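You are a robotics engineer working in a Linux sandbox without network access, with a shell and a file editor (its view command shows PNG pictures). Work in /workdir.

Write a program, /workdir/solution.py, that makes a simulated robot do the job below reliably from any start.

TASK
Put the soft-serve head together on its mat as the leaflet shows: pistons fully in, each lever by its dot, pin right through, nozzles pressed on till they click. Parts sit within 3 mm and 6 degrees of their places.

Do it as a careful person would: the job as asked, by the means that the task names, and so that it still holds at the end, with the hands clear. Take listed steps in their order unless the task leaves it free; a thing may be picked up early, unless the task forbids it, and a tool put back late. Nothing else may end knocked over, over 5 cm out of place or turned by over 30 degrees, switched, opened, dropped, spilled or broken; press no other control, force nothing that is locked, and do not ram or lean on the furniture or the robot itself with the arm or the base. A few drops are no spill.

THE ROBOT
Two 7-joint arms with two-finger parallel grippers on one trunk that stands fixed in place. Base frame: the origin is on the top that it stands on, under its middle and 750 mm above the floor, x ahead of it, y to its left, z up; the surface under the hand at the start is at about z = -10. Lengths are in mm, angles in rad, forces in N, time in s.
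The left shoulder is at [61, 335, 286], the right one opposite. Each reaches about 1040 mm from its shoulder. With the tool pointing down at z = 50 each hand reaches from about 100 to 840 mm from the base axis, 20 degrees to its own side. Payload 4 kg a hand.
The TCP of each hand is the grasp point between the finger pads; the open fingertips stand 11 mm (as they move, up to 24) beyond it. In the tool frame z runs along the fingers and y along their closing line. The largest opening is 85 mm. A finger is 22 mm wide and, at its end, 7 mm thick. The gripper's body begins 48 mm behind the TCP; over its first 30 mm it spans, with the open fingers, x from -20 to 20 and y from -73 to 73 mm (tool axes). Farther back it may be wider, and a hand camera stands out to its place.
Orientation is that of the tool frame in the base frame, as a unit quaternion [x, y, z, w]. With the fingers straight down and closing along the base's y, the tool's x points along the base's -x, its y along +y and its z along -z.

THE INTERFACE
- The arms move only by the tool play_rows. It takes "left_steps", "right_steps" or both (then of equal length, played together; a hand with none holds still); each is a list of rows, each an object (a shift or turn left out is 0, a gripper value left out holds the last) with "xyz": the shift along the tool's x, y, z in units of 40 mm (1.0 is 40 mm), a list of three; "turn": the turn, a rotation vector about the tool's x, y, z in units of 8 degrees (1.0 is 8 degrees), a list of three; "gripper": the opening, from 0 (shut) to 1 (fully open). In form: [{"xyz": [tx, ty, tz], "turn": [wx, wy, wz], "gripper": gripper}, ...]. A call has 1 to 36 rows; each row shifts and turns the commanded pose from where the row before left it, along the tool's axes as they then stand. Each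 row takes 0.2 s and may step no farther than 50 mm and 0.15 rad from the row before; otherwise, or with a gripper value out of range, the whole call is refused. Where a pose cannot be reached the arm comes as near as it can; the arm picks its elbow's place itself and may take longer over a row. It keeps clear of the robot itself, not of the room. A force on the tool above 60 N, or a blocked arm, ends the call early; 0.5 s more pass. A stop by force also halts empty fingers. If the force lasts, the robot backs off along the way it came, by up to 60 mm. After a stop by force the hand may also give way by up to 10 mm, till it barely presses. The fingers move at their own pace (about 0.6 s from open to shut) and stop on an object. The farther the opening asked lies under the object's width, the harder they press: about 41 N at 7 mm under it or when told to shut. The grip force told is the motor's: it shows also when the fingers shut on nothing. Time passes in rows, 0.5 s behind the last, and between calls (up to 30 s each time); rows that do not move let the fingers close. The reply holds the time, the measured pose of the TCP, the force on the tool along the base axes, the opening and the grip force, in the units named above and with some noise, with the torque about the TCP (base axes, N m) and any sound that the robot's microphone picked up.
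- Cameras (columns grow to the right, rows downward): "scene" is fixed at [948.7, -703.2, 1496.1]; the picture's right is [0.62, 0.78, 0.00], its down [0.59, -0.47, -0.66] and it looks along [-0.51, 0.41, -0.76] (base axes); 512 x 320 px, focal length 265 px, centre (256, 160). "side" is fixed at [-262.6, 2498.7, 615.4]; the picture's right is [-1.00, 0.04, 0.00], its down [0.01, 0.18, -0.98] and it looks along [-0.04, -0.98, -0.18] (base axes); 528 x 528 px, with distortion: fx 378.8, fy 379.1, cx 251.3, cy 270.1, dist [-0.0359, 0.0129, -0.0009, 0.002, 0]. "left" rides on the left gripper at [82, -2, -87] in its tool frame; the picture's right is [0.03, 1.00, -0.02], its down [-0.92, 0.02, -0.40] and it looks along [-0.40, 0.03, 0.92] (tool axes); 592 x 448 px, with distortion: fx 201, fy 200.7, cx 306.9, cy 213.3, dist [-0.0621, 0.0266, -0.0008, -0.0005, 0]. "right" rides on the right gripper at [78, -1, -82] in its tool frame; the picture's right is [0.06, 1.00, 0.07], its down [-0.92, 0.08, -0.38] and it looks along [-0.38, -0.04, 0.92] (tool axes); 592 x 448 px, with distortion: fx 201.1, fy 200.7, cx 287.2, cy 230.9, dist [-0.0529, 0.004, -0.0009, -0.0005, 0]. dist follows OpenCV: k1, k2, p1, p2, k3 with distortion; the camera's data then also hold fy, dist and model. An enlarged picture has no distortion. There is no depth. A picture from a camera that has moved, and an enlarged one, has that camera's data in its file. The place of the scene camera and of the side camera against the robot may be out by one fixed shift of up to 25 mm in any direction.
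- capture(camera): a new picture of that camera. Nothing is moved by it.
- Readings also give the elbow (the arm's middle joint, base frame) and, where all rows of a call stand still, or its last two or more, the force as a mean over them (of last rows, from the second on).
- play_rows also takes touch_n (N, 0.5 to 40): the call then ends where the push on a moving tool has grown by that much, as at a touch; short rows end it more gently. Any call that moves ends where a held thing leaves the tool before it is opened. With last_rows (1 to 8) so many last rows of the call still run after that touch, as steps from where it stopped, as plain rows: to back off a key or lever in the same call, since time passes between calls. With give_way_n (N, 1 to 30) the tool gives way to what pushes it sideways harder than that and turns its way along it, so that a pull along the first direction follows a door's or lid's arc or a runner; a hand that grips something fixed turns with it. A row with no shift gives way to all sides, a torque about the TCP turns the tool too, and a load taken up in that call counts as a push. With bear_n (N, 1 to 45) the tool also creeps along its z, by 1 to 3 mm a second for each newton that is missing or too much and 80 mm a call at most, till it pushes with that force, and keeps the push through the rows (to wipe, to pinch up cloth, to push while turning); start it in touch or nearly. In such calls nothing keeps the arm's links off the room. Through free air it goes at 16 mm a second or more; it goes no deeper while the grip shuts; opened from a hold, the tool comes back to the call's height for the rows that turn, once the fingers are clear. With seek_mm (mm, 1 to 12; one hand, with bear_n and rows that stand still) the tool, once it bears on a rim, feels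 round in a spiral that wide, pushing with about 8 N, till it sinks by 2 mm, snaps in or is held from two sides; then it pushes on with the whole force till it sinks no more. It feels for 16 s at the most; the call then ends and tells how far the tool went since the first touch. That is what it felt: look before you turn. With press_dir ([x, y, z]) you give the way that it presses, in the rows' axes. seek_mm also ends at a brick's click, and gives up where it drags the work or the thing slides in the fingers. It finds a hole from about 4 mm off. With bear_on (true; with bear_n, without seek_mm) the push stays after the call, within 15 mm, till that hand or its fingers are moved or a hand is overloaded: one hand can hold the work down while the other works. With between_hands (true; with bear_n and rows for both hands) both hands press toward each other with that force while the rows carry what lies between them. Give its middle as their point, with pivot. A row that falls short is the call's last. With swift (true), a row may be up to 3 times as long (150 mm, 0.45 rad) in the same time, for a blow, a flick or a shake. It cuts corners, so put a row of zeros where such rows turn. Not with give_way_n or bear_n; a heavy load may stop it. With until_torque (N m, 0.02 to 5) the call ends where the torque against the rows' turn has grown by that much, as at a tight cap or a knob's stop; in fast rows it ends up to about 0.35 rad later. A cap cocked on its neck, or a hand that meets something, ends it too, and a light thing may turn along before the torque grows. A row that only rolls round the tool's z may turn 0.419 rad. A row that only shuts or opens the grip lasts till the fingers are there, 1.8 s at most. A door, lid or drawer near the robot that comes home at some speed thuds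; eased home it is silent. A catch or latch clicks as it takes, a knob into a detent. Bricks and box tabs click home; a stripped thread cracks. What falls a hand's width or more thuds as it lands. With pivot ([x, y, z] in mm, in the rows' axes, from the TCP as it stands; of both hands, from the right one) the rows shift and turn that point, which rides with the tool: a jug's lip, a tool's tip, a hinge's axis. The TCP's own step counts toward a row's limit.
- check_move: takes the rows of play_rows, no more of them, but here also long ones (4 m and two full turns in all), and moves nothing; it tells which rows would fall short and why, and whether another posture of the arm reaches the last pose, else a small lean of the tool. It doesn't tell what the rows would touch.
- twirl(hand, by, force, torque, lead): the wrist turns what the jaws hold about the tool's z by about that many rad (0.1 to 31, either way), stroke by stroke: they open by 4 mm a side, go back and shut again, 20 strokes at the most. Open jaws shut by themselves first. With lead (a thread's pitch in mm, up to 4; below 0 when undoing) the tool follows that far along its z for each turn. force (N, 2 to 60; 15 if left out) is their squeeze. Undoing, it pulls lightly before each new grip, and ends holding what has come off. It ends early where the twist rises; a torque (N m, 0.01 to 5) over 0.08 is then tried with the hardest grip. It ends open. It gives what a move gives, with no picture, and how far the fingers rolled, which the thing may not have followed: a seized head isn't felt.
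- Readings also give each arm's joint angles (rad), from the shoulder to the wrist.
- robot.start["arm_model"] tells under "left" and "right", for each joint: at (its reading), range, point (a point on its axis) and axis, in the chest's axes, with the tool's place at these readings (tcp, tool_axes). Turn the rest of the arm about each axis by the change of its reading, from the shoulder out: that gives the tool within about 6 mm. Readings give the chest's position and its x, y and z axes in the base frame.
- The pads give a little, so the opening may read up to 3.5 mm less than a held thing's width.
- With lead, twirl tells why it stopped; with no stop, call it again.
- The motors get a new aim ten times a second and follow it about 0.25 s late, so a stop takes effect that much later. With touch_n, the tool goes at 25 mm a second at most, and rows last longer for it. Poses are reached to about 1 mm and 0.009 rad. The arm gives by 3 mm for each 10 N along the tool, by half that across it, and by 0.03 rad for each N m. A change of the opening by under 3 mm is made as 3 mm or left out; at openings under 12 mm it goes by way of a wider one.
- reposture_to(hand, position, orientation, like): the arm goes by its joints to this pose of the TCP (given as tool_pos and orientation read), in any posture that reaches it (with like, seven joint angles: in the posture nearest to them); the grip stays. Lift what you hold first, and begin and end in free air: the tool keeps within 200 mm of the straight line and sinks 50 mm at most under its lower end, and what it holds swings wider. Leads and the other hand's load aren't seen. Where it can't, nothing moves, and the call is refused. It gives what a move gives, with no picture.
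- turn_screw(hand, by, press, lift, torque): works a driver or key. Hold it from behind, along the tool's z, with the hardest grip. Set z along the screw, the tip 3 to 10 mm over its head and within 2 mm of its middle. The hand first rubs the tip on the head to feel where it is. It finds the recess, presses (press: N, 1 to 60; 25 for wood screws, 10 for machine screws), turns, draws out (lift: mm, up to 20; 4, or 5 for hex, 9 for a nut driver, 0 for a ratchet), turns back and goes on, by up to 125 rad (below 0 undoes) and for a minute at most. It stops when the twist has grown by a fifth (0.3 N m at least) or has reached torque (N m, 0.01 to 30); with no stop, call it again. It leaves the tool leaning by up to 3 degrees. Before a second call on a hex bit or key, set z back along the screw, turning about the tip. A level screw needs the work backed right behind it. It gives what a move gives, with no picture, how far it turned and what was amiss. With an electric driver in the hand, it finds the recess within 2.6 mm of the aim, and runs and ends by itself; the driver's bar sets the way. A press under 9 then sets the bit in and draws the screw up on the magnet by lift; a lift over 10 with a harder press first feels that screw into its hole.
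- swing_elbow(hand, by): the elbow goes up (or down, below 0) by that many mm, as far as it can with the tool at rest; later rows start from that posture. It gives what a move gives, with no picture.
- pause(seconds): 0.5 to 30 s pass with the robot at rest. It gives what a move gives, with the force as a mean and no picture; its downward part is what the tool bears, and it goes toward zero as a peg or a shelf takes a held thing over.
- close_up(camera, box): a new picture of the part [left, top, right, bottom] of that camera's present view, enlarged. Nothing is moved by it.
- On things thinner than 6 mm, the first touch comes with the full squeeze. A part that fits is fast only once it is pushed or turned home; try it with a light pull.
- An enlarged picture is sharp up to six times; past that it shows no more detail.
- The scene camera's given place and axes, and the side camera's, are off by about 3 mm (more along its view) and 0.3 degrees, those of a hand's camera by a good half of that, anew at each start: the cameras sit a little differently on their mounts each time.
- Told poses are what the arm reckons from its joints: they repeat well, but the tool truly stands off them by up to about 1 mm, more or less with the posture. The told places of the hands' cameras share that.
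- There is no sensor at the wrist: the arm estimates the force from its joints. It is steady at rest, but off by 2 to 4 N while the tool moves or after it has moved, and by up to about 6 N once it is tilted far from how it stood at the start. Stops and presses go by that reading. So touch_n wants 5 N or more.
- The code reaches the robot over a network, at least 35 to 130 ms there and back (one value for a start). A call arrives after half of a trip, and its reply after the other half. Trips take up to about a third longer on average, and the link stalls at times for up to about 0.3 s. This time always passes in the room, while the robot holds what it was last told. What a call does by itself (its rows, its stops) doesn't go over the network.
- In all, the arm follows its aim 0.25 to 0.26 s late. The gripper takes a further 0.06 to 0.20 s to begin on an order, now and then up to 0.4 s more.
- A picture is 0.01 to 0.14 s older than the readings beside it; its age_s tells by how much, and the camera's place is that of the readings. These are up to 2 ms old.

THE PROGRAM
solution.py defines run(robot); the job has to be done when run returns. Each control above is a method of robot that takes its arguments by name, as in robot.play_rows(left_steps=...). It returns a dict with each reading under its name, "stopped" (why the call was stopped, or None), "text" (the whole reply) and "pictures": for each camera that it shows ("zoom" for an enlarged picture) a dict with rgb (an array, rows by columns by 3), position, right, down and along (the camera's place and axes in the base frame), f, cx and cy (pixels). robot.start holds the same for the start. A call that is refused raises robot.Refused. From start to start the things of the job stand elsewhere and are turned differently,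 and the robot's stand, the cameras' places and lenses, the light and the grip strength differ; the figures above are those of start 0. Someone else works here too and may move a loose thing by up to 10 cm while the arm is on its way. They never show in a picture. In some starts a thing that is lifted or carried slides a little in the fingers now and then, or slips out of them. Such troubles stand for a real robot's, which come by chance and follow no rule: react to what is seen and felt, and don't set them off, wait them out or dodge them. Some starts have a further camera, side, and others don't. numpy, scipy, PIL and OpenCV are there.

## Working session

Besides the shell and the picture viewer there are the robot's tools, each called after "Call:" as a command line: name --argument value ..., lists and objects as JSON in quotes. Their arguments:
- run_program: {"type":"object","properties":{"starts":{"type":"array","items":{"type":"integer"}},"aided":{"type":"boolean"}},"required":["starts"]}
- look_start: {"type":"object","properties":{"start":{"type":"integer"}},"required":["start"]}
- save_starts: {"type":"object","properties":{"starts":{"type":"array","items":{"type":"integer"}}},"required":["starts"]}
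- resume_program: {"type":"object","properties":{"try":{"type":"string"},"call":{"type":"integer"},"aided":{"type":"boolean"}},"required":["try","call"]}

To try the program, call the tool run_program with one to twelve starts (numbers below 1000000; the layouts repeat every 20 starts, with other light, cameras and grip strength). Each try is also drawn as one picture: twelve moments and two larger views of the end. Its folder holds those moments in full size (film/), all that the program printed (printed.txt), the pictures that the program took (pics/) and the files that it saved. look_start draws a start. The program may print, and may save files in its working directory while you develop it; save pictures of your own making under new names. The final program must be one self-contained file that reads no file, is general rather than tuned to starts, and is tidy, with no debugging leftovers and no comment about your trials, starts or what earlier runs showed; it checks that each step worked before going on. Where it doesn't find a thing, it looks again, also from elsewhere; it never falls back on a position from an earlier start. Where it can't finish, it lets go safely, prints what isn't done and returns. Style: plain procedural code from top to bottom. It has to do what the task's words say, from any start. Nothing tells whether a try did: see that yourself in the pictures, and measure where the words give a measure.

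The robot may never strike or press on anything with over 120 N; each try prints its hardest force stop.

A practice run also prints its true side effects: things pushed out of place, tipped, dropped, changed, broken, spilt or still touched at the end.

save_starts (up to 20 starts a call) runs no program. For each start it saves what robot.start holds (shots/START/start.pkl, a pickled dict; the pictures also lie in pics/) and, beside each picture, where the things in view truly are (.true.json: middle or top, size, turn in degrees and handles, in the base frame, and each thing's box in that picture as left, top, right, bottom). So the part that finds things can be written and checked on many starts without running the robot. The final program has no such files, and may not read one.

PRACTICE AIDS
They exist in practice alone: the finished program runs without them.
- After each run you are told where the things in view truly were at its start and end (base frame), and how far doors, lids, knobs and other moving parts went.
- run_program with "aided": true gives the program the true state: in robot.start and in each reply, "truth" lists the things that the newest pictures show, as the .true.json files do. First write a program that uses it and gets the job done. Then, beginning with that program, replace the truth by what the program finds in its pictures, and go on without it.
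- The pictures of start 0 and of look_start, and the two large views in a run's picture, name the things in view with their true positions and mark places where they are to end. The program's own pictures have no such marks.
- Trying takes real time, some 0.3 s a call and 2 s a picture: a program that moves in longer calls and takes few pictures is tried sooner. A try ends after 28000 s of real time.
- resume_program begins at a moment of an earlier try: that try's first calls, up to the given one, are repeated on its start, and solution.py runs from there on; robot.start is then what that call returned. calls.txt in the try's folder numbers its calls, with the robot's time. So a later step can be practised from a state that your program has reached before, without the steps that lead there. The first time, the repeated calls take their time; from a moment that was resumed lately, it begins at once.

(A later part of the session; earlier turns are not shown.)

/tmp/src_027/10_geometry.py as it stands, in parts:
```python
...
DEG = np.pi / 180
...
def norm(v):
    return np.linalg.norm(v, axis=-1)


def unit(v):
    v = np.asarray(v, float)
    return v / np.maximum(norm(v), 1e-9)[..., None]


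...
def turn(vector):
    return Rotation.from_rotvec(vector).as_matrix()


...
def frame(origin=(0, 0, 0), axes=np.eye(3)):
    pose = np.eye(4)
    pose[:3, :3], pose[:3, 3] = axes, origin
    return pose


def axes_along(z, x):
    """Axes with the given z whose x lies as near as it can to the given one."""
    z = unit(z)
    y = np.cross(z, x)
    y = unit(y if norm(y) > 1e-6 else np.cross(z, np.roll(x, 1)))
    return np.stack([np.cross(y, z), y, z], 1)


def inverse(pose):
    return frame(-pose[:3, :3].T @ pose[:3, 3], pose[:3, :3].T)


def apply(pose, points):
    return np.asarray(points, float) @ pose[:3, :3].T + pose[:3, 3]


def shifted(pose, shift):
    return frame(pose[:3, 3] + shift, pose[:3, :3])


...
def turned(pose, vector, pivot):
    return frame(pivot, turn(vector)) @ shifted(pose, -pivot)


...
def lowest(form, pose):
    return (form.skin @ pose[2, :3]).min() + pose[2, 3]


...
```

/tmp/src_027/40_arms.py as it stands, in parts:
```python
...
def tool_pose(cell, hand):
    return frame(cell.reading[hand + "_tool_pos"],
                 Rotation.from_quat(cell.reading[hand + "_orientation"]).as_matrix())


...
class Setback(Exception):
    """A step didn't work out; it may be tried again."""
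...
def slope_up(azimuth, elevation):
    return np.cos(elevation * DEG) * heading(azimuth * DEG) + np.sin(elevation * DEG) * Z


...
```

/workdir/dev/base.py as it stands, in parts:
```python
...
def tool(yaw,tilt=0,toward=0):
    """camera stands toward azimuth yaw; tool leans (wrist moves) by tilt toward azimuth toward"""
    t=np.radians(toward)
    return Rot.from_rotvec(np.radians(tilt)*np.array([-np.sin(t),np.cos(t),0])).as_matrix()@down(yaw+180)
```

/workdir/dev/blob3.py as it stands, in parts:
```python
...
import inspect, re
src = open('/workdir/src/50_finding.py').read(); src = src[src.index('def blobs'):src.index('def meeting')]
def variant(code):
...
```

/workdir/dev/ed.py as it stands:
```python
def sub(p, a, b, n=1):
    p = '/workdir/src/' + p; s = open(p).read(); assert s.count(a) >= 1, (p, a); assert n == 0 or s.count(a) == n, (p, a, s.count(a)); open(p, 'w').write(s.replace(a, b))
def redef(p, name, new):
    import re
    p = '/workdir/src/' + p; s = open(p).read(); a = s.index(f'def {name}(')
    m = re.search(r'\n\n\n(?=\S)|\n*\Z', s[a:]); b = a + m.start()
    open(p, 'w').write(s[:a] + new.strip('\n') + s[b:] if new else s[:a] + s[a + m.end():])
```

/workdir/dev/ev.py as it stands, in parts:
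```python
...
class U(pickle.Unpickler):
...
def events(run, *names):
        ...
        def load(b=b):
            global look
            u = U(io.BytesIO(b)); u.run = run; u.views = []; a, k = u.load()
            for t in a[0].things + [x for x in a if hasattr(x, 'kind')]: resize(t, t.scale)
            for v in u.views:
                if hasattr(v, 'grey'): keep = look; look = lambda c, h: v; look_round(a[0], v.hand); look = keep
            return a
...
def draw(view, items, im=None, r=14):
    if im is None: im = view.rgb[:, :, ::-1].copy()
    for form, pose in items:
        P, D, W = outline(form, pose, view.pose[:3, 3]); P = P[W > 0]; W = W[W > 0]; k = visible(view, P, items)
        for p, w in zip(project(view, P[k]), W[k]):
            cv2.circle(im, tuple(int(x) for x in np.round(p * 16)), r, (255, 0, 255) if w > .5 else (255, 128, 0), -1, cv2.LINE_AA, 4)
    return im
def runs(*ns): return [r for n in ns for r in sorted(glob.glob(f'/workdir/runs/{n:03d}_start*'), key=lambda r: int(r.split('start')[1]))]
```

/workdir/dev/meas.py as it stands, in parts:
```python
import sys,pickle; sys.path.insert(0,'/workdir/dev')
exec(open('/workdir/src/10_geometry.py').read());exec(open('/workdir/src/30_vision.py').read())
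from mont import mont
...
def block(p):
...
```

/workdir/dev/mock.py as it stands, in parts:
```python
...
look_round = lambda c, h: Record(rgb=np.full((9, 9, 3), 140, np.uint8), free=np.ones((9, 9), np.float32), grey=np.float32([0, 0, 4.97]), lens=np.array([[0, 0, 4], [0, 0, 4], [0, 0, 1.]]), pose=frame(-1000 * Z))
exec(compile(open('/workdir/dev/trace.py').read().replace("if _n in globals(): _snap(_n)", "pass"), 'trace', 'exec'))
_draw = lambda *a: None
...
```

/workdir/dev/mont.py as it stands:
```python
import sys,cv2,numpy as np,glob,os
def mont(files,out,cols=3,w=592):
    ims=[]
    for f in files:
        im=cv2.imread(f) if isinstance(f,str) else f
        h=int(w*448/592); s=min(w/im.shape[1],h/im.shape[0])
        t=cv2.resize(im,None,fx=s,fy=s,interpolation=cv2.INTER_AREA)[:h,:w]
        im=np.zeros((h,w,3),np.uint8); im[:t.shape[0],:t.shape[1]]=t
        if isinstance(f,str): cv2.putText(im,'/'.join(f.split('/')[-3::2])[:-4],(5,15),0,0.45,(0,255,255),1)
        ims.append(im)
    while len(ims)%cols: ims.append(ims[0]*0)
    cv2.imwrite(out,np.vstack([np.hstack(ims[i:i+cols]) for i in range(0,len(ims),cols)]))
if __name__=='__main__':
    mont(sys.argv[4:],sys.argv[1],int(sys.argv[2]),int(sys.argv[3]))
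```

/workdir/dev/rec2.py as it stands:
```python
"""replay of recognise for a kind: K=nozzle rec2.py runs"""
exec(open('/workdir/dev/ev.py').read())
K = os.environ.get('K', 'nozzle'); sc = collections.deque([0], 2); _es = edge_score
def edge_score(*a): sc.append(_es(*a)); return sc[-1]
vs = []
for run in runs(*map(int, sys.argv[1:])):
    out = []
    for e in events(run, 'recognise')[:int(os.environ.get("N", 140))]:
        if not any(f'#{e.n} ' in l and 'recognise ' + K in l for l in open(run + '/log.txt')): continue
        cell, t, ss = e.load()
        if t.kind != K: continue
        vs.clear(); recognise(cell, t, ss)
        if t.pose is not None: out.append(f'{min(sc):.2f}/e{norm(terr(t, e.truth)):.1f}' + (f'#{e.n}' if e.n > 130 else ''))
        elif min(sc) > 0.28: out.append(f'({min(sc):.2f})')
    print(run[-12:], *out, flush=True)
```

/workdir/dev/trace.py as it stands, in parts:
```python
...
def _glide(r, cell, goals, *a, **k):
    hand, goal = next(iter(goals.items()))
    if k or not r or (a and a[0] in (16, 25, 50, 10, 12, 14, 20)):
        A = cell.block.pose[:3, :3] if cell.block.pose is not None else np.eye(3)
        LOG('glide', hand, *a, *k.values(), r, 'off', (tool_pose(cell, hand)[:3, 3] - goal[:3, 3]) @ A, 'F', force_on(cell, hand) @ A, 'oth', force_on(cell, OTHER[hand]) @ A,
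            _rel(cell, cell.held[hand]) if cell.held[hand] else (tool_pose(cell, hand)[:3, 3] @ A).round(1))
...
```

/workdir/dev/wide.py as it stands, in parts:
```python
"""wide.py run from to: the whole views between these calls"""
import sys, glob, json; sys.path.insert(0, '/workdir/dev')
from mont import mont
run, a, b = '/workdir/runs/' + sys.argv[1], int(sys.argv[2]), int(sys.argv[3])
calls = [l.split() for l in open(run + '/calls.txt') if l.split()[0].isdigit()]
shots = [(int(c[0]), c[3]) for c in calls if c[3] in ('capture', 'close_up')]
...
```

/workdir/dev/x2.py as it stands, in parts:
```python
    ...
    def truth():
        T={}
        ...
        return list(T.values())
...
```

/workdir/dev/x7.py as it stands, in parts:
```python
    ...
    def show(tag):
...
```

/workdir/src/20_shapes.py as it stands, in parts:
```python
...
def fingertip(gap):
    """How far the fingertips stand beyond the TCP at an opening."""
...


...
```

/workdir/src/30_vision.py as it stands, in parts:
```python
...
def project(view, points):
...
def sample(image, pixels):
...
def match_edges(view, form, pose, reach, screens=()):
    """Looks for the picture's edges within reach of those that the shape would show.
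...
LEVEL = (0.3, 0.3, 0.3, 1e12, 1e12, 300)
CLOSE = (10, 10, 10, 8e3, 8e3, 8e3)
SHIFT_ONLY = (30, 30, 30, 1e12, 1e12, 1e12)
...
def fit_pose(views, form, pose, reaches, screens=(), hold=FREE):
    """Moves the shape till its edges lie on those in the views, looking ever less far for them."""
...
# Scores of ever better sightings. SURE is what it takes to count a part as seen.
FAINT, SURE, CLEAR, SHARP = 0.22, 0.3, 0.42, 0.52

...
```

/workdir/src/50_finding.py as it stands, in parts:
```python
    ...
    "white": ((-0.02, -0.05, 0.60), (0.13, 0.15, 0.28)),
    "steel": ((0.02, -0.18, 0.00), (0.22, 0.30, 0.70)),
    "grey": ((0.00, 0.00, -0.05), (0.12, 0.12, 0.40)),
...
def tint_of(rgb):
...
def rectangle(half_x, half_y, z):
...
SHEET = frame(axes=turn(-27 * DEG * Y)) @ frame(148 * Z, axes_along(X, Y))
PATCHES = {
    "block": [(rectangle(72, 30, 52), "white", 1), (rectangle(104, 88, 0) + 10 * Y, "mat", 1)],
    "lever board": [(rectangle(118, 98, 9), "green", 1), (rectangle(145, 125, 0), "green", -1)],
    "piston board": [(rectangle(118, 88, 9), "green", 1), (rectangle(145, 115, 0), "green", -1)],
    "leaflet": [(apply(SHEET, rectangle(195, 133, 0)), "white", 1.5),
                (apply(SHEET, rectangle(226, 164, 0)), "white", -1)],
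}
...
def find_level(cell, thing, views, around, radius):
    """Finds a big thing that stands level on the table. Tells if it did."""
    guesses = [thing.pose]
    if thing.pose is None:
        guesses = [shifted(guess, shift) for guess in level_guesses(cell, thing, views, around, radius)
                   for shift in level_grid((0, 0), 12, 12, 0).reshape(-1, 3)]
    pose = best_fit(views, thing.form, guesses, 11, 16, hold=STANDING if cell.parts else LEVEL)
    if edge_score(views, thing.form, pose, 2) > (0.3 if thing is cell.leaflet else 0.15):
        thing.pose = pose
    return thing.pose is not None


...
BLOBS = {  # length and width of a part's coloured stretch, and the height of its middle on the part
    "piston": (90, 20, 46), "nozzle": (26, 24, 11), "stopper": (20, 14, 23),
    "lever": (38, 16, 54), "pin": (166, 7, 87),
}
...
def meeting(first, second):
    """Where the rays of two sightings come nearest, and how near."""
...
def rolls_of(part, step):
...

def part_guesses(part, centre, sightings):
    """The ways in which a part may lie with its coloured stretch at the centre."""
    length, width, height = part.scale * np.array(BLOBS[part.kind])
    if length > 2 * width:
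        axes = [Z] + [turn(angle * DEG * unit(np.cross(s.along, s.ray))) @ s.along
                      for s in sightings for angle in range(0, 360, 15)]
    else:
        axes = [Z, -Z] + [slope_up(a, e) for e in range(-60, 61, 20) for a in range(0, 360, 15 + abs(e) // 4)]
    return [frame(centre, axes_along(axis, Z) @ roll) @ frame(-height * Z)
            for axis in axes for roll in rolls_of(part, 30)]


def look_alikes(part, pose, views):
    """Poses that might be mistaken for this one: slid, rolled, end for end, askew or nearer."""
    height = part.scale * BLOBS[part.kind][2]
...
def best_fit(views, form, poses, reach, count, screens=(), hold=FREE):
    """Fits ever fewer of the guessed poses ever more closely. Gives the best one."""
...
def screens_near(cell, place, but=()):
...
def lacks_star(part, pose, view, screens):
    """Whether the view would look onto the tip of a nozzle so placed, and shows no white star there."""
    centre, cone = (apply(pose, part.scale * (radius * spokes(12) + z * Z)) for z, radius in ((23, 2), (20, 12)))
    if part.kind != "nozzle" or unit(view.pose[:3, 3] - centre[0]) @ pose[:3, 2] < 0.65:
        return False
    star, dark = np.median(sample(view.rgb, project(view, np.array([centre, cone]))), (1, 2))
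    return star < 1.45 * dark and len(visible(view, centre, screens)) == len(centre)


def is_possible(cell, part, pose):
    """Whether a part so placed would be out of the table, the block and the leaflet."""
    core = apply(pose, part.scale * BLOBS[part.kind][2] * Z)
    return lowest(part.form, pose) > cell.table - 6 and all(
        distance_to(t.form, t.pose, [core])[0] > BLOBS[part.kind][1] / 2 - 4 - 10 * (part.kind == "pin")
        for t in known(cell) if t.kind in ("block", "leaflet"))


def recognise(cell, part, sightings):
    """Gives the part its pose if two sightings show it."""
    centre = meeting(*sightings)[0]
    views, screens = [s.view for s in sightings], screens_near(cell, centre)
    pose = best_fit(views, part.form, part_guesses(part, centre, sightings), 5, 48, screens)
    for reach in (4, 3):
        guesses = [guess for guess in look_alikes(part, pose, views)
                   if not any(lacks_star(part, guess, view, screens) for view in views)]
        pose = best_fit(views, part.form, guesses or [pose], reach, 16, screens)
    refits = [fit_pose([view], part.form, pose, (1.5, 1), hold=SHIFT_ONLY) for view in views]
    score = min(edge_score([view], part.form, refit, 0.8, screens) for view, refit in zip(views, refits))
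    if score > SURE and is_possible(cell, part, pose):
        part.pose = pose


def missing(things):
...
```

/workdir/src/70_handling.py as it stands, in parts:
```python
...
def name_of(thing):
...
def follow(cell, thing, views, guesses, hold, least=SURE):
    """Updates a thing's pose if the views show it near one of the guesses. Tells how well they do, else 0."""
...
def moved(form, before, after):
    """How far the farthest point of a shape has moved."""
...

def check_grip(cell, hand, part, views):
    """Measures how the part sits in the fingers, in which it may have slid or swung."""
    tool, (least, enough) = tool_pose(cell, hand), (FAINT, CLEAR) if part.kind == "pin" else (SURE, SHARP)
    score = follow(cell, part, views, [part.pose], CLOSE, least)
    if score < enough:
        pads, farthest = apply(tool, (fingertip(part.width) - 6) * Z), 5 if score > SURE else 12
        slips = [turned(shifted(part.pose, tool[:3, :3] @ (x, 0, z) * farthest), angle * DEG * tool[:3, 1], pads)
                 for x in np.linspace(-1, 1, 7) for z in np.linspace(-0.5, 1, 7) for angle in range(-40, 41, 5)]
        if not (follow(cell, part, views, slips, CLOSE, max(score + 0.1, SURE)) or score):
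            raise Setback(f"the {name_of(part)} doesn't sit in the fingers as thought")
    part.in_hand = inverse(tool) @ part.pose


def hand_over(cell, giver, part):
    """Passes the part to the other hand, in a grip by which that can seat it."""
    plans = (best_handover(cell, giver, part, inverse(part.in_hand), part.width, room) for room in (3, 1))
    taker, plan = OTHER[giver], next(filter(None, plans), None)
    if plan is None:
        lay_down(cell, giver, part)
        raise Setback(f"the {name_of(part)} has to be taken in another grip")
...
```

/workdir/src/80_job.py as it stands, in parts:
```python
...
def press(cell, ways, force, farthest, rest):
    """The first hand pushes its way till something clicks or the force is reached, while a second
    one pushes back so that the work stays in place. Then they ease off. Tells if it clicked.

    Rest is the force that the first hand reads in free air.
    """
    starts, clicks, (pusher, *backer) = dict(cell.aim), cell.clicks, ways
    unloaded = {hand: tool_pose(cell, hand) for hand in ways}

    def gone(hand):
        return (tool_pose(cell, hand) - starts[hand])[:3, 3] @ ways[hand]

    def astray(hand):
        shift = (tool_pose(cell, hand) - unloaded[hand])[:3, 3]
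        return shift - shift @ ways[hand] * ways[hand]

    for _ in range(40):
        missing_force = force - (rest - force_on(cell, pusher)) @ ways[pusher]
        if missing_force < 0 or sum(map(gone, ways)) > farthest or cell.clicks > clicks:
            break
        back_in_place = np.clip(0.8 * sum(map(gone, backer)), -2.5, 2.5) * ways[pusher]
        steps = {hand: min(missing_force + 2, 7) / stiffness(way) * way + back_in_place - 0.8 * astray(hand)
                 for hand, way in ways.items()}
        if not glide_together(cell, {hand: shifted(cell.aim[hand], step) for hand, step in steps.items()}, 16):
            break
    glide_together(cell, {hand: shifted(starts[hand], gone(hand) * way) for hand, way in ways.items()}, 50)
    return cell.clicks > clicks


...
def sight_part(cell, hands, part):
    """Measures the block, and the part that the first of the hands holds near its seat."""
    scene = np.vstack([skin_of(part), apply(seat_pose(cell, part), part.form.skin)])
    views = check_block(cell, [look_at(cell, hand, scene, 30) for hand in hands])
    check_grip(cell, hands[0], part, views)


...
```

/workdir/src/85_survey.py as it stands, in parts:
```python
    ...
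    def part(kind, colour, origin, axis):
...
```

```bash
cd /workdir && cat > /tmp/e.py <<'EOF'
exec(open('/workdir/dev/ed.py').read())
redef('50_finding.py', 'is_possible', '')
redef('50_finding.py', 'recognise', '''def recognise(cell, part, sightings):
    """Gives the part its pose if two sightings show it."""
    centre = meeting(*sightings)[0]
    views, screens = [s.view for s in sightings], screens_near(cell, centre)
    pose = best_fit(views, part.form, part_guesses(part, centre, sightings), 5, 48, screens)
    for reach in (4, 3):
        pose = best_fit(views, part.form, look_alikes(part, pose, views), reach, 16, screens)
    if part.kind == "nozzle" and any(lacks_star(part, pose, view, screens) for view in views):
        pose = fit_pose(views, part.form, pose @ frame(18 * part.scale * Z, turn(np.pi * X)), (3, 2, 1), screens)
    refits = [fit_pose([view], part.form, pose, (1.5, 1), hold=SHIFT_ONLY) for view in views]
    score = min(edge_score([view], part.form, refit, 0.8, screens) for view, refit in zip(views, refits))
    least = FAIR if part.kind in ("nozzle", "stopper") and part.attempts < 4 else SURE
    if score > least and lowest(part.form, pose) > cell.table - 6:
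        part.pose = pose
''')
sub('50_finding.py', 'part.kind != "nozzle" or unit(', 'unit(')
sub('30_vision.py', 'FAINT, SURE, CLEAR, SHARP = 0.22, 0.3, 0.42, 0.52', 'FAINT, SURE, FAIR, CLEAR, SHARP = 0.22, 0.3, 0.38, 0.42, 0.52')
redef('50_finding.py', 'part_guesses', '''def part_guesses(part, centre, sightings):
    """The ways in which a part may lie or stand with its coloured stretch at about the centre."""
    length, width, height = part.scale * np.array(BLOBS[part.kind])
    if length > 2 * width:
        axes = [Z] + [turn(angle * DEG * unit(np.cross(s.along, s.ray))) @ s.along
                      for s in sightings for angle in range(0, 360, 15)]
        centres = [centre]
    else:
        axes = [Z, -Z] + [slope_up(a, e) for e in range(-60, 61, 20) for a in range(0, 360, 15 + abs(e) // 4)]
        one, other = (s.ray for s in sightings)
        centres = [centre + step * unit(one + other) / norm(one - other) for step in (-3, 0, 3)]
    return [frame(place, axes_along(axis, Z) @ roll) @ frame(-height * Z)
            for place in centres for axis in axes for roll in rolls_of(part, 30)]
''')
redef('30_vision.py', 'edge_score', '''def count_edges(views, form, pose, reach=0.7, screens=()):
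    """How much of the shape's edges the views confirm, and how much they should show."""
    counts = np.zeros(2)
    for view in views:
        if m := match_edges(view, form, pose, reach, screens):
            near = np.exp(-0.5 * (m.off / np.maximum(0.7 * reach, m.pixel)) ** 2)
            counts += (m.weights * m.clarity * near).sum(), m.weights.sum()
    return counts


def edge_score(views, form, pose, reach=0.7, screens=()):
    """The share of the shape's edges that the views confirm."""
    found, wanted = count_edges(views, form, pose, reach, screens)
    return found / (wanted + 5)
''')
redef('70_handling.py', 'check_grip', '''def check_grip(cell, hand, part, views):
    """Measures how the part sits in the fingers, in which it may have slid or swung.

    It counts as having done so only if that explains more edges, not if it merely hides some.
    """
    tool, (least, enough) = tool_pose(cell, hand), (FAINT, CLEAR) if part.kind == "pin" else (SURE, SHARP)
    score = follow(cell, part, views, [part.pose], CLOSE, least)
    if score < enough:
        kept, pads, farthest = part.pose, apply(tool, (fingertip(part.width) - 6) * Z), 5 if score > SURE else 12
        slips = [turned(shifted(kept, tool[:3, :3] @ (x, 0, z) * farthest), angle * DEG * tool[:3, 1], pads)
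                 for x in np.linspace(-1, 1, 7) for z in np.linspace(-0.5, 1, 7) for angle in range(-40, 41, 5)]
        if not (follow(cell, part, views, slips, CLOSE, max(score + 0.08, SURE)) or score):
            raise Setback(f"the {name_of(part)} doesn't sit in the fingers as thought")
        screens = screens_near(cell, pads, [part])
        old, new = (count_edges(views, part.form, pose, screens=screens)[0] for pose in (kept, part.pose))
        if score and new < 1.22 * old:
            part.pose = kept
    part.in_hand = inverse(tool) @ part.pose
''')
sub('80_job.py', 'for hand, step in steps.items()}, 16):', 'for hand, step in steps.items()}, 48):')
s = open('/workdir/dev/trace.py').read().replace('(16, 25, 50, 10, 12, 14, 20)', '(16, 25, 50, 10, 12, 14, 20, 48)'); open('/workdir/dev/trace.py', 'w').write(s)
EOF
python /tmp/e.py; cat dev/ed.py; sed -n '/^def lacks_star/,/^def recognise/p' src/50_finding.py; time (N=40 python dev/rec2.py 28 > /tmp/a.txt & N=40 python dev/rec2.py 27 > /tmp/b.txt; wait); cat /tmp/a.txt /tmp/b.txt
```

```text
def sub(p, a, b, n=1):
    p = '/workdir/src/' + p; s = open(p).read(); assert s.count(a) >= 1, (p, a); assert n == 0 or s.count(a) == n, (p, a, s.count(a)); open(p, 'w').write(s.replace(a, b))
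def redef(p, name, new):
    import re
    p = '/workdir/src/' + p; s = open(p).read(); a = s.index(f'def {name}(')
    m = re.search(r'\n\n\n(?=\S)|\n*\Z', s[a:]); b = a + m.start()
    open(p, 'w').write(s[:a] + new.strip('\n') + s[b:] if new else s[:a] + s[a + m.end():])
def lacks_star(part, pose, view, screens):
    """Whether the view would look onto the tip of a nozzle so placed, and shows no white star there."""
    centre, cone = (apply(pose, part.scale * (radius * spokes(12) + z * Z)) for z, radius in ((23, 2), (20, 12)))
    if unit(view.pose[:3, 3] - centre[0]) @ pose[:3, 2] < 0.65:
        return False
    star, dark = np.median(sample(view.rgb, project(view, np.array([centre, cone]))), (1, 2))
    return star < 1.45 * dark and len(visible(view, centre, screens)) == len(centre)


def recognise(cell, part, sightings):
028_start161 0.59/e0.5 0.60/e1.0 0.56/e0.8
028_start162 0.63/e0.6 0.58/e0.5 0.57/e0.5
028_start163 0.65/e1.1 0.65/e1.2 0.57/e0.6
028_start164 0.65/e0.9 0.66/e0.4 0.67/e0.5
028_start166 0.60/e0.8 0.60/e0.9 0.60/e1.4
028_start168 0.64/e0.6 0.64/e1.6 0.60/e0.7#267 (0.29) (0.34)
028_start170 0.58/e0.6 0.55/e0.5 0.58/e0.4
028_start173 0.65/e1.4 0.58/e1.2 0.53/e1.5
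028_start174 0.64/e1.3 0.69/e1.0 0.67/e1.2
028_start176 0.58/e0.9 0.54/e0.5 0.61/e0.8
028_start177 0.65/e0.2 (0.36) (0.28) (0.34)
028_start179 0.58/e1.9 0.53/e0.9 0.48/e1.4
027_start140 0.64/e0.6 0.60/e0.4 0.58/e0.5 0.68/e0.9#216
027_start141 0.40/e1.3 0.59/e1.3 0.58/e1.2
027_start145 0.41/e0.7 0.40/e0.4 0.45/e0.3
027_start146 0.63/e1.4 0.63/e0.9 0.63/e0.5
027_start147 0.54/e1.4 0.57/e1.2 0.58/e1.1
027_start148 0.63/e3.0 0.60/e2.9 0.38/e4.8
027_start149 0.65/e0.6 0.70/e1.0 0.69/e0.6
027_start150 0.60/e0.1 0.54/e0.6 0.52/e0.6
027_start151 0.62/e0.5 0.65/e1.3 0.66/e1.2 0.64/e0.7#217
027_start152 0.61/e0.5 0.58/e0.9 0.57/e1.4
027_start155 0.52/e1.1 0.47/e0.7 0.49/e1.5
027_start158 0.64/e0.4 0.60/e0.5 0.65/e0.5
real	3m33.040s
user	4m53.069s
sys	0m0.446s
```

```bash
cd /workdir && cat dev/plan.py | head -30; python dev/lg.py 028_start177 0 150 'follow block|stand_aside|% .*None' | cut -c1-200 | head -50; python dev/wide.py 028_start177 40 100
```

```text
from ev import *
def plan(cell, part, extra=(), half=90, k=3):
    c = middle(part.form, part.pose); im = np.full((2*half*k, 2*half*k, 3), 255, np.uint8)
    px = lambda P: np.int32((np.c_[P[:, 0] - c[0], c[1] - P[:, 1]] + half) * k)
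    for t in known(cell):
        P = skin_of(t); P = P[P[:, 2] > cell.table + (11.5 if 'board' in t.kind else 0)]
        for p in px(P): cv2.circle(im, tuple(map(int, p)), 1, (255, 0, 255) if t is part else (0, 128, 0) if 'board' in t.kind else (200, 0, 0), -1)
    for P in extra:
        for p in px(P): cv2.circle(im, tuple(map(int, p)), 1, (0, 0, 0), -1)
    for g in range(0, 2*half, 10): im[g*k, :6] = 0; im[:6, g*k] = 0
    return im
if __name__ == '__main__':
    ims = []
    e = [e for e in events('024_start131', 'best_pick') if e.n == 445][0]; cell, part = e.load(); ims.append(plan(cell, part))
    b = cell.things[-1]; print(inverse(b.pose) @ part.pose, b.scale, cell.table, b.pose[:3, 3])
    d = pickle.load(open('/workdir/dev/cells/9', 'rb'))
    for t, (k, c, s, p) in zip(cell.things, d['things']): resize(t, s); t.pose = p
    cell.table = d['table']; ims.append(plan(cell, cell.parts[8])); print(inverse(b.pose) @ cell.parts[8].pose)
    cv2.imwrite('/workdir/v/a.png', np.hstack(ims))
29 #10 find_level block [view view] -> True
29 #10 find_level leaflet [view view] -> False
29 #10 search  [leaflet] [451.94 113.
34 #12 find_level leaflet [view] -> True
52 #24 block <[630.3 121.2 3.7] z[0 0 1] x[1 -0.2 0]> 159.3 0.7 err[-0.6 -0.5 0.2] {'left': array([-0.8 , 1.1, 0, 0 , 0 , 0]), 'right': a
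52 #24 search  list5 [705.43 402.92  
75 #26 find_level piston board [view] -> True
80 #35 find_level piston board [view view] -> True
80 #36 recognise piston 74% [27, 36] <[615.2 452.9 23.5] z[-0.3 -1 0] x[0 0 1]> err[-0.3 -0.5 0.3]
80 #37 recognise piston 76% [28, 37] <[684.3 433 23.5] z[-0.3 -1 0] x[0 0 1]> err[-0.1 -0.4 0.4]
80 #38 recognise pin 49% [33, 38] <[620.4 511.6 23.8] z[1 -0.3 0] x[0 0.1 1]> err[-0.2 -1 0.9]
99 #40 find_level piston board [view view view] -> True
106 #42 find_level piston board list4 -> True
106 #43 recognise piston 75% [29, 43] <[753.7 413.2 23.4] z[-0.3 -1 0] x[0.1 0 1]> err[0.3 -1.2 0.3]
106 #43 search  list9 [ 614.45 -169.9 
113 #45 find_level lever board [view] -> True
118 #53 find_level lever board [view view] -> True
118 #54 recognise nozzle 61% [46, 54] <[549.2 -66.4 25.2] z[0.8 0.6 0] x[-0.3 0.4 0.9]> err[0.2 -0.1 0.1]
118 #61 recognise stopper 64% [48, 61] <[612.4 -254.7 -2.4] z[0 0 1] x[0.8 -0.5 0]> err[0.1 0.2 0.4]
140 #65 find_level lever board [view view view] -> True
168 #74 find_level lever board list4 -> True
168 #75 recognise nozzle 37% [67, 75] <[472.5 -123.2 16.1] z[1 -0.1 0] x[0 0 1]> err[-74.6 -64.4 -8.8]
168 #81 recognise brown lever 49% [63, 81] <[475.9 -125.2 5.8] z[-1 0.1 0] x[0 0.1 1]> err[0.9 0.2 0.4]
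194 #84 find_level lever board list5 -> True
194 #87 recognise nozzle 35% [70, 87] <[475.3 -113 87.8] z[1 -0.1 0] x[0 0.1 1]> err[-71.7 -54.3 62.8]
215 #92 find_level lever board list6 -> True
215 #92 fit_part piston 
215 #92 pick_up piston 
215 #92 best_pick piston -> {hand=left tool=<[20.6 0 96.7] z[-1 0 -0.3] x[0.3 0 -1]> width=21.1 opening=37.1}
222 #95 f piston 0.71 g9 err[-0.5 -0.6 0.1] seat[-17.3 3.6 353.9] tilt[-7 0.2]
    523.9/-0/x3
227 #99 close_on left piston -> True
227 #99 grab left 20.7
228 #101 f piston 0.68 g1 moved [0.5 0.2 -0.2] 0.1deg err[0 -1.1 -0.6] 
228 #101 insert  left piston 
241 #104 f piston 0.71 g1 moved [0.6 0 0.1] 0.1deg err[0 -0.3 -0.6] seat[1.1 -24.8 73.5] tilt[-0.3 -0.1]
241 #104 brace  right piston [
257 #110 enter  [left] piston 
257 #111 f piston 0.72 g1 moved [0 -0.1 0] 0deg err[0 -0.3 -0.5] seat[1 -24.9 73.5] tilt[-0.3 0]
258 #113 f piston 0.70 g1 moved [0 0.4 0.2] 0.2deg err[-0.9 -0.5 0.1] seat[0.4 0.5 67.2] tilt[-0.3 -0.1]
    41.0/-0/y2
262 #116 f piston 0.63 g1 moved [0.1 -0.4 0.2] 0.3deg err[-0.8 -0.6 0.4] seat[-0.7 0.2 40.7] tilt[0.2 0.1]
262 #116 feed  left piston 
    -0.4/0/x1
266 #118 press  
    -0.0/5/y6 -0.1/11/y13 -0.1/0/y3
268 #121 press -> False
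268 #121 let_go left 32.7 
272 #126 f piston 0.48 g1 moved [-0.1 0.1 0] 0deg err[0 -1 0.6] seat[-0.1 0 0.1] tilt[0 0]
272 #126 f piston NO 0.48 g8 err[0 -1 0.6] seat[-0.1 0 0.1] tilt[0 0]
[40, 42, 45, 53, 65, 74]
```

View /workdir/v/a.jpg

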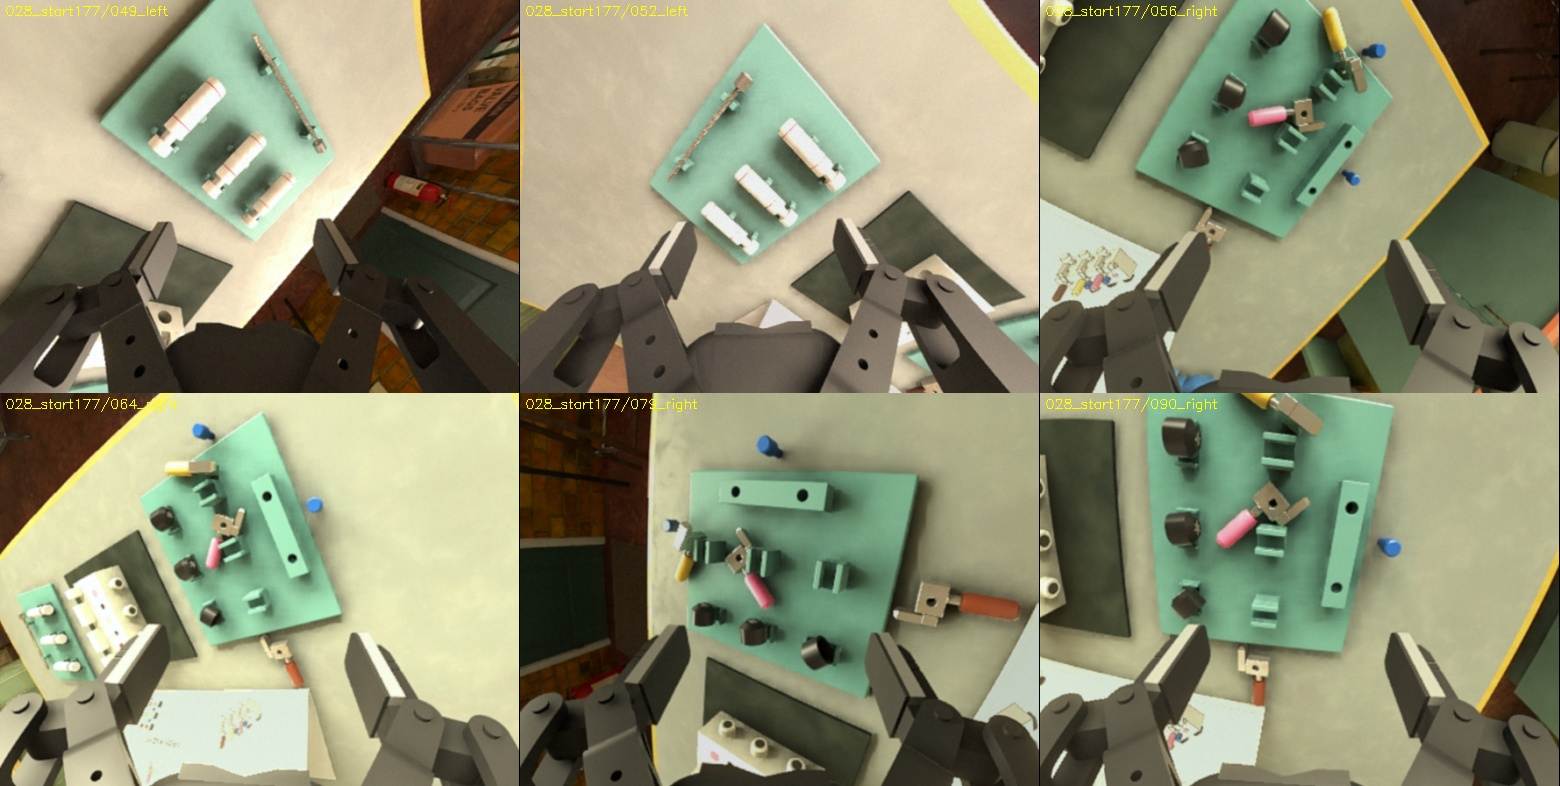

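```bash
cd /workdir && cat > /tmp/t.py <<'EOF'
exec(open('/workdir/dev/ev.py').read())
for e in events('028_start177', 'find_level'):
    a = e.load(); cell, t, views = a[:3]; r = find_level(*a)
    if r: print(e.n, t.kind, t.pose[:3, 3], t.pose[:3, 0], round(cell.table, 1), edge_score(views, t.form, t.pose, 2).round(2), {k: v[0] for k, v in e.truth.items() if 'leaf' in k} if t.kind == 'leaflet' else '')
    if t.kind == 'leaflet' and r: ims = [draw(v, [(t.form, t.pose)], r=24) for v in views]
    if t.kind == 'leaflet' and not r: first = [v.rgb[:, :, ::-1] for v in views]
mont(first + ims, '/workdir/v/a.jpg', 3, 520)
EOF
python /tmp/t.py
```

```text
10 block [631.94 113.24  -8.19] [ 0.99 -0.16 -0.  ] -7.0 0.35 
12 leaflet [597.54 -47.73  -6.3 ] [-1.   -0.07 -0.  ] -7.0 0.37 {'soft-serve head leaflet': array([346., 101., 130.])}
26 piston board [681.29 422.94  -2.59] [ 0.96 -0.28  0.  ] -2.3 0.37 
35 piston board [680.94 421.16  -2.95] [ 0.96 -0.28  0.  ] -2.3 0.35 
40 piston board [681.29 421.82  -3.66] [ 0.96 -0.28  0.  ] -2.3 0.36 
42 piston board [681.15 421.83  -4.13] [ 0.96 -0.27  0.  ] -2.3 0.37 
45 lever board [ 621.14 -132.36   -2.77] [ 0.99 -0.13  0.  ] -2.3 0.5 
53 lever board [ 620.9  -132.14   -2.93] [ 0.99 -0.13  0.  ] -2.3 0.47 
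65 lever board [ 620.78 -132.04   -3.17] [ 0.99 -0.13  0.  ] -2.3 0.46 
74 lever board [ 620.66 -132.11   -3.26] [ 0.99 -0.13  0.  ] -2.3 0.46 
84 lever board [ 620.66 -132.11   -3.  ] [ 0.99 -0.13  0.  ] -2.3 0.47 
92 lever board [ 620.56 -131.96   -2.75] [ 0.99 -0.13  0.  ] -2.3 0.46 
```

View /workdir/v/a.jpg

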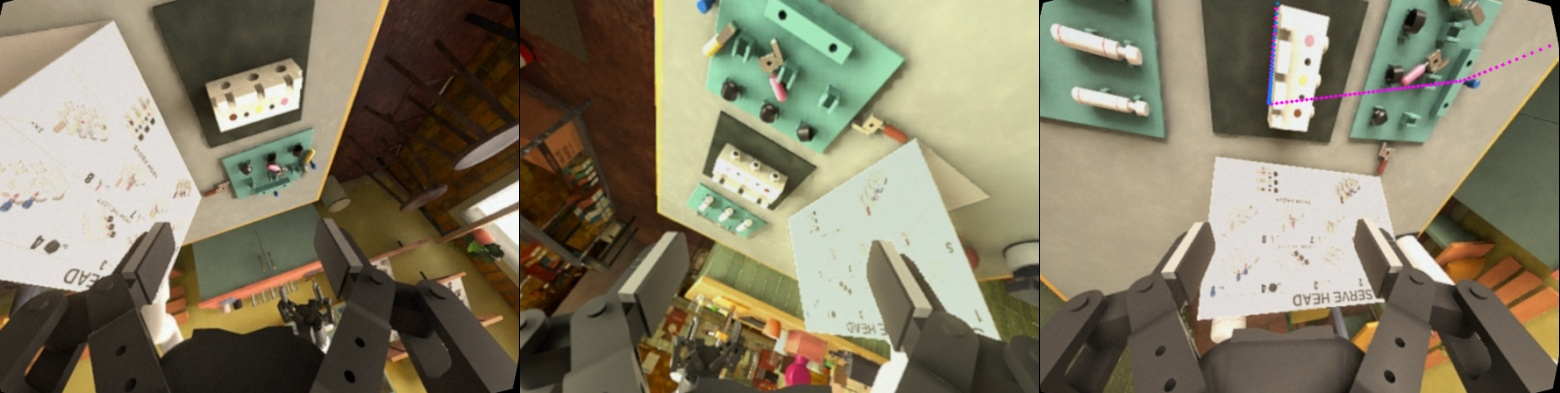

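```bash
cd /workdir && cat > dev/leaf2.py <<'EOF'
exec(open('/workdir/dev/ev.py').read())
seen, data = set(), []
for run in runs(*range(28, 9, -1)):
    st = int(run.split('start')[1])
    if st in seen or not os.path.exists(run + '/events.pkl'): continue
    try:
        ev = events(run, 'find_level'); e = ev[1]; a = e.load(); cell, t, views = a[:3]; assert t.kind == 'leaflet'
        late = [x for x in ev if x.n > 20][0]; pose = late.load()[0].leaflet.pose
    except Exception as x: continue
    seen.add(st); tr = late.truth['soft-serve head leaflet'][0]
    err = apply(pose @ SHEET, (0, 0, 0)) - tr
    data.append((run, pose, tr))
    out = []
    for v in views:
        px = project(v, apply(pose, PATCHES['leaflet'][0][0]))[None]; k = (sample(v.free, px) > .9)[0]
        out.append(np.median(tint_of(sample(v.rgb, px))[0][k] - v.grey, 0) if k.sum() > 2 else None)
    print(st, err.round(), pose[:2, 0], (pose[:2, 3] - cell.block.pose[:2, 3]).round(), count_edges(views, t.form, pose, 2).round(), *out, ev[2].n)
pickle.dump(data, open('/tmp/leaf.pkl', 'wb'))
EOF
python dev/leaf2.py | tr -s ' '
```

```text
161 [27. 4. -1.] [0.99 0.15] [-189. 57.] [158. 223.] [-0.15 0.09 0.61] [-0.12 0.09 0.59] 24
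162 [ 27. -10. -2.] [ 0.97 -0.24] [-166. 116.] [117. 212.] [ 0.03 -0.01 0.71] [0. 0.08 0.57] 24
163 [28. -7. 6.] [ 0.99 -0.11] [-183. 9.] [149. 203.] [-0.02 0.05 0.5 ] [-0.03 0.12 0.33] 24
164 [27. -7. 1.] [ 0.97 -0.25] [-183. 9.] [136. 228.] [-0.02 0.04 0.76] [-0.1 0.09 0.52] 25
166 [25. 3. -2.] [0.99 0.14] [-189. 28.] [155. 256.] [0. 0.07 0.39] [-0.04 0.1 0.35] 24
168 [25. 7. -4.] [0.96 0.27] [-195. 35.] [131. 192.] [-0.03 0.15 0.41] [-0.04 0.14 0.35] 24
170 [30. -5. 2.] [0.98 0.22] [-171. -95.] [104. 215.] [-0.11 0.07 0.55] [-0.1 0.01 0.72] 24
173 [29. 8. 1.] [0.98 0.19] [-185. -47.] [140. 279.] [-0.02 0. 0.44] [-0.1 0.01 0.53] 24
174 [28. 13. 2.] [0.84 0.54] [-155. -100.] [124. 200.] [-0.07 0.04 0.48] [-0.07 0.04 0.46] 24
176 [26. 0. -4.] [1. 0.04] [-200. -68.] [140. 231.] [-0.03 0.03 0.44] [-0.06 0.08 0.36] 24
177 [ 319. -144. -4.] [-1. -0.07] [ -34. -161.] [ 14. 284.] [ 0. -0.02 -0.19] [-0.02 -0.03 -0.47] 12
179 [31. -4. 7.] [ 1. -0.01] [-173. -8.] [153. 260.] [-0.11 0.04 0.61] [-0.1 0.06 0.7 ] 24
140 [22. 18. 4.] [0.78 0.62] [-140. -113.] [133. 218.] [-0.03 0. 0.47] [-0.04 0.04 0.5 ] 24
141 [25. 5. -4.] [0.99 0.16] [-190. 59.] [146. 232.] [-0.02 0.04 0.57] [-0.05 0.07 0.53] 24
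145 [26. 9. -1.] [0.94 0.34] [-173. -44.] [153. 218.] [-0.05 0.08 0.44] [-0.05 0.04 0.52] 24
146 [27. 3. -1.] [0.99 0.13] [-188. 27.] [154. 233.] [-0.09 0.07 0.43] [-0.09 0.06 0.54] 24
147 [27. -5. 1.] [ 0.96 -0.28] [-169. 87.] [114. 194.] [-0.05 0.04 0.39] [-0.05 0.04 0.48] 24
148 [23. 9. 0.] [0.97 0.26] [-195. 40.] [109. 188.] [-0.04 0.07 0.47] [-0.04 0.14 0.36] 24
149 [28. 7. -1.] [0.99 0.11] [-186. -8.] [106. 183.] [-0.04 0.09 0.51] [0.01 0.05 0.57] 24
150 [26. 7. 1.] [0.98 0.22] [-174. -84.] [158. 240.] [-0.03 0.15 0.54] [-0.05 0.04 0.68] 24
151 [29. 1. -1.] [1. 0.03] [-175. -47.] [146. 258.] [-0.04 0.09 0.31] [-0.08 0.11 0.45] 24
152 [26. -4. -1.] [ 0.99 -0.12] [-177. 0.] [122. 196.] [-0.02 0.08 0.51] [-0.03 0.01 0.57] 24
155 [24. -8. -2.] [ 0.98 -0.21] [-190. 10.] [148. 202.] [-0.02 0.04 0.63] [-0.04 0.08 0.56] 24
158 [26. 0. -1.] [ 1. -0.04] [-176. -55.] [153. 234.] [-0.05 0.09 0.5 ] [-0.04 0.05 0.66] 24
9 [26. 3. -1.] [0.99 0.12] [-189. -8.] [140. 206.] [-0.1 0.05 0.44] [-0.05 0.03 0.48] 24
123 [29. -2. 3.] [ 0.99 -0.11] [-183. 5.] [123. 178.] [0.03 0.02 0.6 ] [-0.03 0.08 0.45] 24
131 [29. 1. -0.] [1. 0.03] [-174. -46.] [163. 275.] [-0.02 0.07 0.41] [-0. 0.05 0.46] 25
133 [28. 2. 1.] [0.98 0.19] [-184. -48.] [146. 290.] [-0.01 0.18 0.46] [-0.09 0.17 0.36] 24
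135 [26. -6. -5.] [ 0.98 -0.21] [-191. 13.] [136. 205.] [-0.01 0.05 0.64] [-0.02 0.1 0.41] 24
137 [28. -6. 2.] [ 0.97 -0.23] [-192. -35.] [149. 257.] [-0.02 0.03 0.54] [-0.05 0.07 0.44] 24
122 [31. -1. 3.] [ 0.97 -0.24] [-163. 123.] [112. 198.] [-0.02 -0.02 0.58] [-0.05 0.04 0.35] 24
124 [ 28. -14. 4.] [ 0.97 -0.25] [-182. -1.] [147. 223.] [0. 0.01 0.69] [-0.02 0.1 0.63] 24
130 [29. 6. -1.] [0.98 0.22] [-174. -84.] [145. 245.] [-0.02 0.07 0.49] [0.04 0.08 0.8 ] 24
134 [22. 18. 7.] [0.85 0.52] [-153. -92.] [115. 200.] [-0.05 0.14 0.43] [-0.05 0.14 0.41] 24
136 [28. 1. 5.] [1. 0.04] [-197. -66.] [147. 233.] [-0. 0.04 0.69] [-0.07 0.03 0.46] 24
139 [27. -1. -1.] [ 1. -0.01] [-176. -6.] [163. 264.] [-0.07 0.04 0.48] [-0.06 -0.02 0.61] 24
100 [22. 19. 2.] [0.79 0.62] [-142. -114.] [135. 224.] [-0.12 0.08 0.41] [-0.04 0.11 0.37] 24
101 [23. 1. -4.] [0.99 0.15] [-192. 59.] [148. 230.] [-0.07 0.05 0.38] [-0.07 0.03 0.47] 24
104 [ 29. -14. 8.] [ 0.97 -0.25] [-181. -3.] [150. 214.] [ 0.01 -0. 0.59] [-0.05 0.07 0.5 ] 24
105 [24. 8. -4.] [0.94 0.34] [-175. -45.] [135. 228.] [-0.02 0.03 0.33] [-0. 0.03 0.48] 24
106 [27. 5. -5.] [0.99 0.13] [-187. 26.] [121. 252.] [-0.02 0.06 0.5 ] [-0.02 0.14 0.48] 25
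108 [25. 9. -1.] [0.96 0.26] [-193. 38.] [134. 214.] [-0.12 -0.02 0.56] [-0.1 -0.03 0.54] 24
109 [26. 6. -3.] [0.99 0.12] [-188. -6.] [125. 203.] [0.03 0.02 0.19] [-0.01 0.04 0.22] 24
112 [28. 6. -3.] [ 0.99 -0.11] [-177. 10.] [101. 184.] [0.03 0.01 0.42] [0.03 0. 0.27] 26
116 [26. -0. 4.] [1. 0.04] [-196. -69.] [127. 214.] [-0.01 0.04 0.49] [-0.03 0.05 0.43] 24
118 [29. 2. -0.] [ 1. -0.04] [-176. -59.] [129. 216.] [-0.03 0.11 0.35] [0. 0.09 0.43] 24
25 [26. 11. -2.] [0.94 0.33] [-173. -41.] [121. 214.] [-0.03 -0.01 0.32] [-0.03 -0. 0.38] 22
28 [26. 6. -2.] [0.96 0.26] [-194. 38.] [151. 208.] [-0.02 0.04 0.49] [-0.03 0.03 0.49] 23
36 [27. 2. -2.] [1. 0.04] [-200. -67.] [127. 234.] [-0.06 0.05 0.45] [-0.07 0.08 0.27] 23
39 [27. 0. -2.] [ 1. -0.01] [-175. -6.] [151. 260.] [-0.04 0.03 0.58] [-0.04 -0. 0.74] 23
1 [24. 5. -4.] [0.99 0.15] [-191. 60.] [142. 215.] [-0.08 0.08 0.47] [-0.06 0.05 0.46] 22
24 [28. -7. 2.] [ 0.97 -0.25] [-180. 6.] [149. 227.] [ 0. -0.01 0.7 ] [-0.05 0.08 0.54] 22
32 [26. -6. -2.] [ 0.99 -0.11] [-179. 1.] [124. 174.] [-0.02 0.09 0.53] [0.01 0.08 0.64] 23
33 [28. 4. 1.] [0.98 0.19] [-183. -47.] [146. 281.] [-0.03 0.13 0.33] [-0.01 0.18 0.41] 23
38 [26. -4. 5.] [ 1. -0.03] [-178. -56.] [142. 222.] [-0.07 0.02 0.45] [-0.08 0.02 0.46] 22
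57 [ 27. -14. 8.] [ 0.97 -0.24] [-193. -39.] [153. 252.] [0.01 0.05 0.62] [-0.04 0.13 0.52] 22
```

```bash
cd /workdir && cat > /tmp/t.py <<'EOF'
exec(open('/workdir/dev/ev.py').read())
data = pickle.load(open('/tmp/leaf.pkl', 'rb'))
ref = [d for d in data if d[0].endswith('t137')][0]
data = [(r, shifted(ref[1], tr - ref[2]) if r.endswith('t177') else p, tr) for r, p, tr in data]; pickle.dump(data, open('/tmp/leaf.pkl', 'wb'))
for run, pose, tr in data:
    if run[-3:] not in ('177', '109', '112', '161', '168'): continue
    cell, t, views = events(run, 'find_level')[1].load()[:3]
    pose = fit_pose(views, t.form, pose, (11, 8, 5, 3, 2), hold=LEVEL)
    for v in views:
        px = project(v, apply(pose, PATCHES['leaflet'][0][0]))[None]; k = (sample(v.free, px) > .9)[0]
        print(run[-3:], v.grey, np.exp(v.grey[2]).round(), np.median(sample(v.rgb, px)[0][k], 0), np.median(tint_of(sample(v.rgb, px))[0][k] - v.grey, 0), np.percentile(v.rgb.mean(2), [95, 99.5]).round(), count_edges(views, t.form, pose, 2).round())
EOF
python /tmp/t.py
```

```text
161 [ 0.15 -0.1   4.94] 140.0 [255. 255. 253.] [-0.15  0.09  0.61] [250. 255.] [158. 223.]
161 [ 0.14 -0.16  4.41] 82.0 [150. 147. 137.] [-0.11  0.09  0.59] [147. 149.] [158. 223.]
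168 [ 0.1  -0.21  5.06] 157.0 [251. 232. 217.] [-0.03  0.15  0.41] [234. 239.] [131. 192.]
168 [ 0.03 -0.15  4.99] 147.0 [202.  206.5 204.5] [-0.04  0.14  0.35] [205. 209.] [131. 192.]
177 [ 0.06 -0.15  5.09] 162.0 [224.5 221.5 216. ] [-0.05  0.13  0.33] [223. 244.] [124. 245.]
177 [ 0.01 -0.22  5.21] 183.0 [209. 220. 205.] [-0.06  0.14  0.16] [212. 236.] [124. 245.]
109 [ 0.03 -0.09  5.16] 174.0 [220.5 208.  194. ] [0.03 0.02 0.19] [219. 244.] [125. 203.]
109 [ 0.06 -0.1   5.27] 195.0 [255. 240. 225.] [-0.01  0.04  0.22] [248. 253.] [125. 203.]
112 [ 0.16 -0.01  4.77] 118.0 [194.5 160.5 161. ] [0.03 0.01 0.4 ] [175. 232.] [114. 182.]
112 [ 0.14 -0.07  4.75] 116.0 [171. 145. 136.] [0.03 0.   0.29] [179. 207.] [114. 182.]
```

```bash
cd /workdir && cat > /tmp/e.py <<'EOF'
exec(open('/workdir/dev/ed.py').read())
sub('50_finding.py', '''    "steel": (''', '''    "paper": ((-0.04, 0.07, 0.48), (0.11, 0.11, 0.32)),
    "steel": (''')
sub('50_finding.py', '''rectangle(195, 133, 0)), "white", 1.5)''', '''rectangle(195, 133, 0)), "paper", 1.2)''')
sub('50_finding.py', '''rectangle(226, 164, 0)), "white", -1)''', '''rectangle(226, 164, 0)), "paper", -1)''')
sub('50_finding.py', '''    if edge_score(views, thing.form, pose, 2) > (0.3 if thing is cell.leaflet else 0.15):
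''', '''    found, wanted = count_edges(views, thing.form, pose, 2)
    if found > max(30, wanted * (0.3 if thing is cell.leaflet else 0.15)):
''')
EOF
python /tmp/e.py; cat > dev/leaf3.py <<'EOF'
exec(open('/workdir/dev/ev.py').read())
data = pickle.load(open('/tmp/leaf.pkl', 'rb'))[int(sys.argv[1])::2]
lo = collections.defaultdict(list)
for run, pose, tr in data[:22]:
    out = []; ev = events(run, 'find_level'); final = {t.kind: t.pose for t in events(run, 'fit_part')[0].load()[0].things}; final['leaflet'] = pose; done = set()
    for e in ev:
        a = e.load(); cell, t, views = a[:3]
        if t.kind in done: continue
        done.add(t.kind); greys = [v.grey.copy() for v in views]
        for d in (0, 0.2, -0.2):
            t.pose = None
            for v, g in zip(views, greys): v.grey = g + np.float32([0, 0, d])
            r = find_level(*a)
            bad = not r or moved(t.form, t.pose, final[t.kind]) > 45
            if bad: out.append((t.kind, d, r and count_edges(views, t.form, t.pose, 2).round()))
            elif not d: lo[t.kind].append(int(count_edges(views, t.form, t.pose, 2)[0]))
    if out: print(run[-12:], out, flush=True)
print({k: sorted(v)[:5] for k, v in lo.items()})
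EOF
time (python dev/leaf3.py 0 > /tmp/a.txt & python dev/leaf3.py 1 > /tmp/b.txt; wait); cat /tmp/a.txt /tmp/b.txt
```

```text
028_start170 [('leaflet', -0.2, False)]
027_start149 [('block', -0.2, array([ 328., 1300.]))]
s/026_start9 [('block', 0.2, array([ 313., 1321.]))]
026_start135 [('block', 0.2, array([ 430., 1340.]))]
{'block': [341, 378, 398, 420, 470], 'leaflet': [106, 111, 113, 121, 124], 'piston board': [175, 186, 191, 208, 213], 'lever board': [361, 372, 382, 398, 416]}
028_start164 [('leaflet', -0.2, False)]
027_start150 [('leaflet', -0.2, False)]
027_start152 [('block', 0.2, False)]
027_start158 [('block', -0.2, array([ 313., 1315.]))]
026_start137 [('block', 0.2, array([ 350., 1315.]))]
021_start108 [('leaflet', -0.2, False)]
{'block': [302, 333, 356, 413, 416], 'leaflet': [108, 114, 115, 117, 122], 'piston board': [195, 195, 200, 206, 210], 'lever board': [336, 360, 365, 377, 384]}
real	5m29.316s
user	10m35.158s
sys	0m2.113s
```

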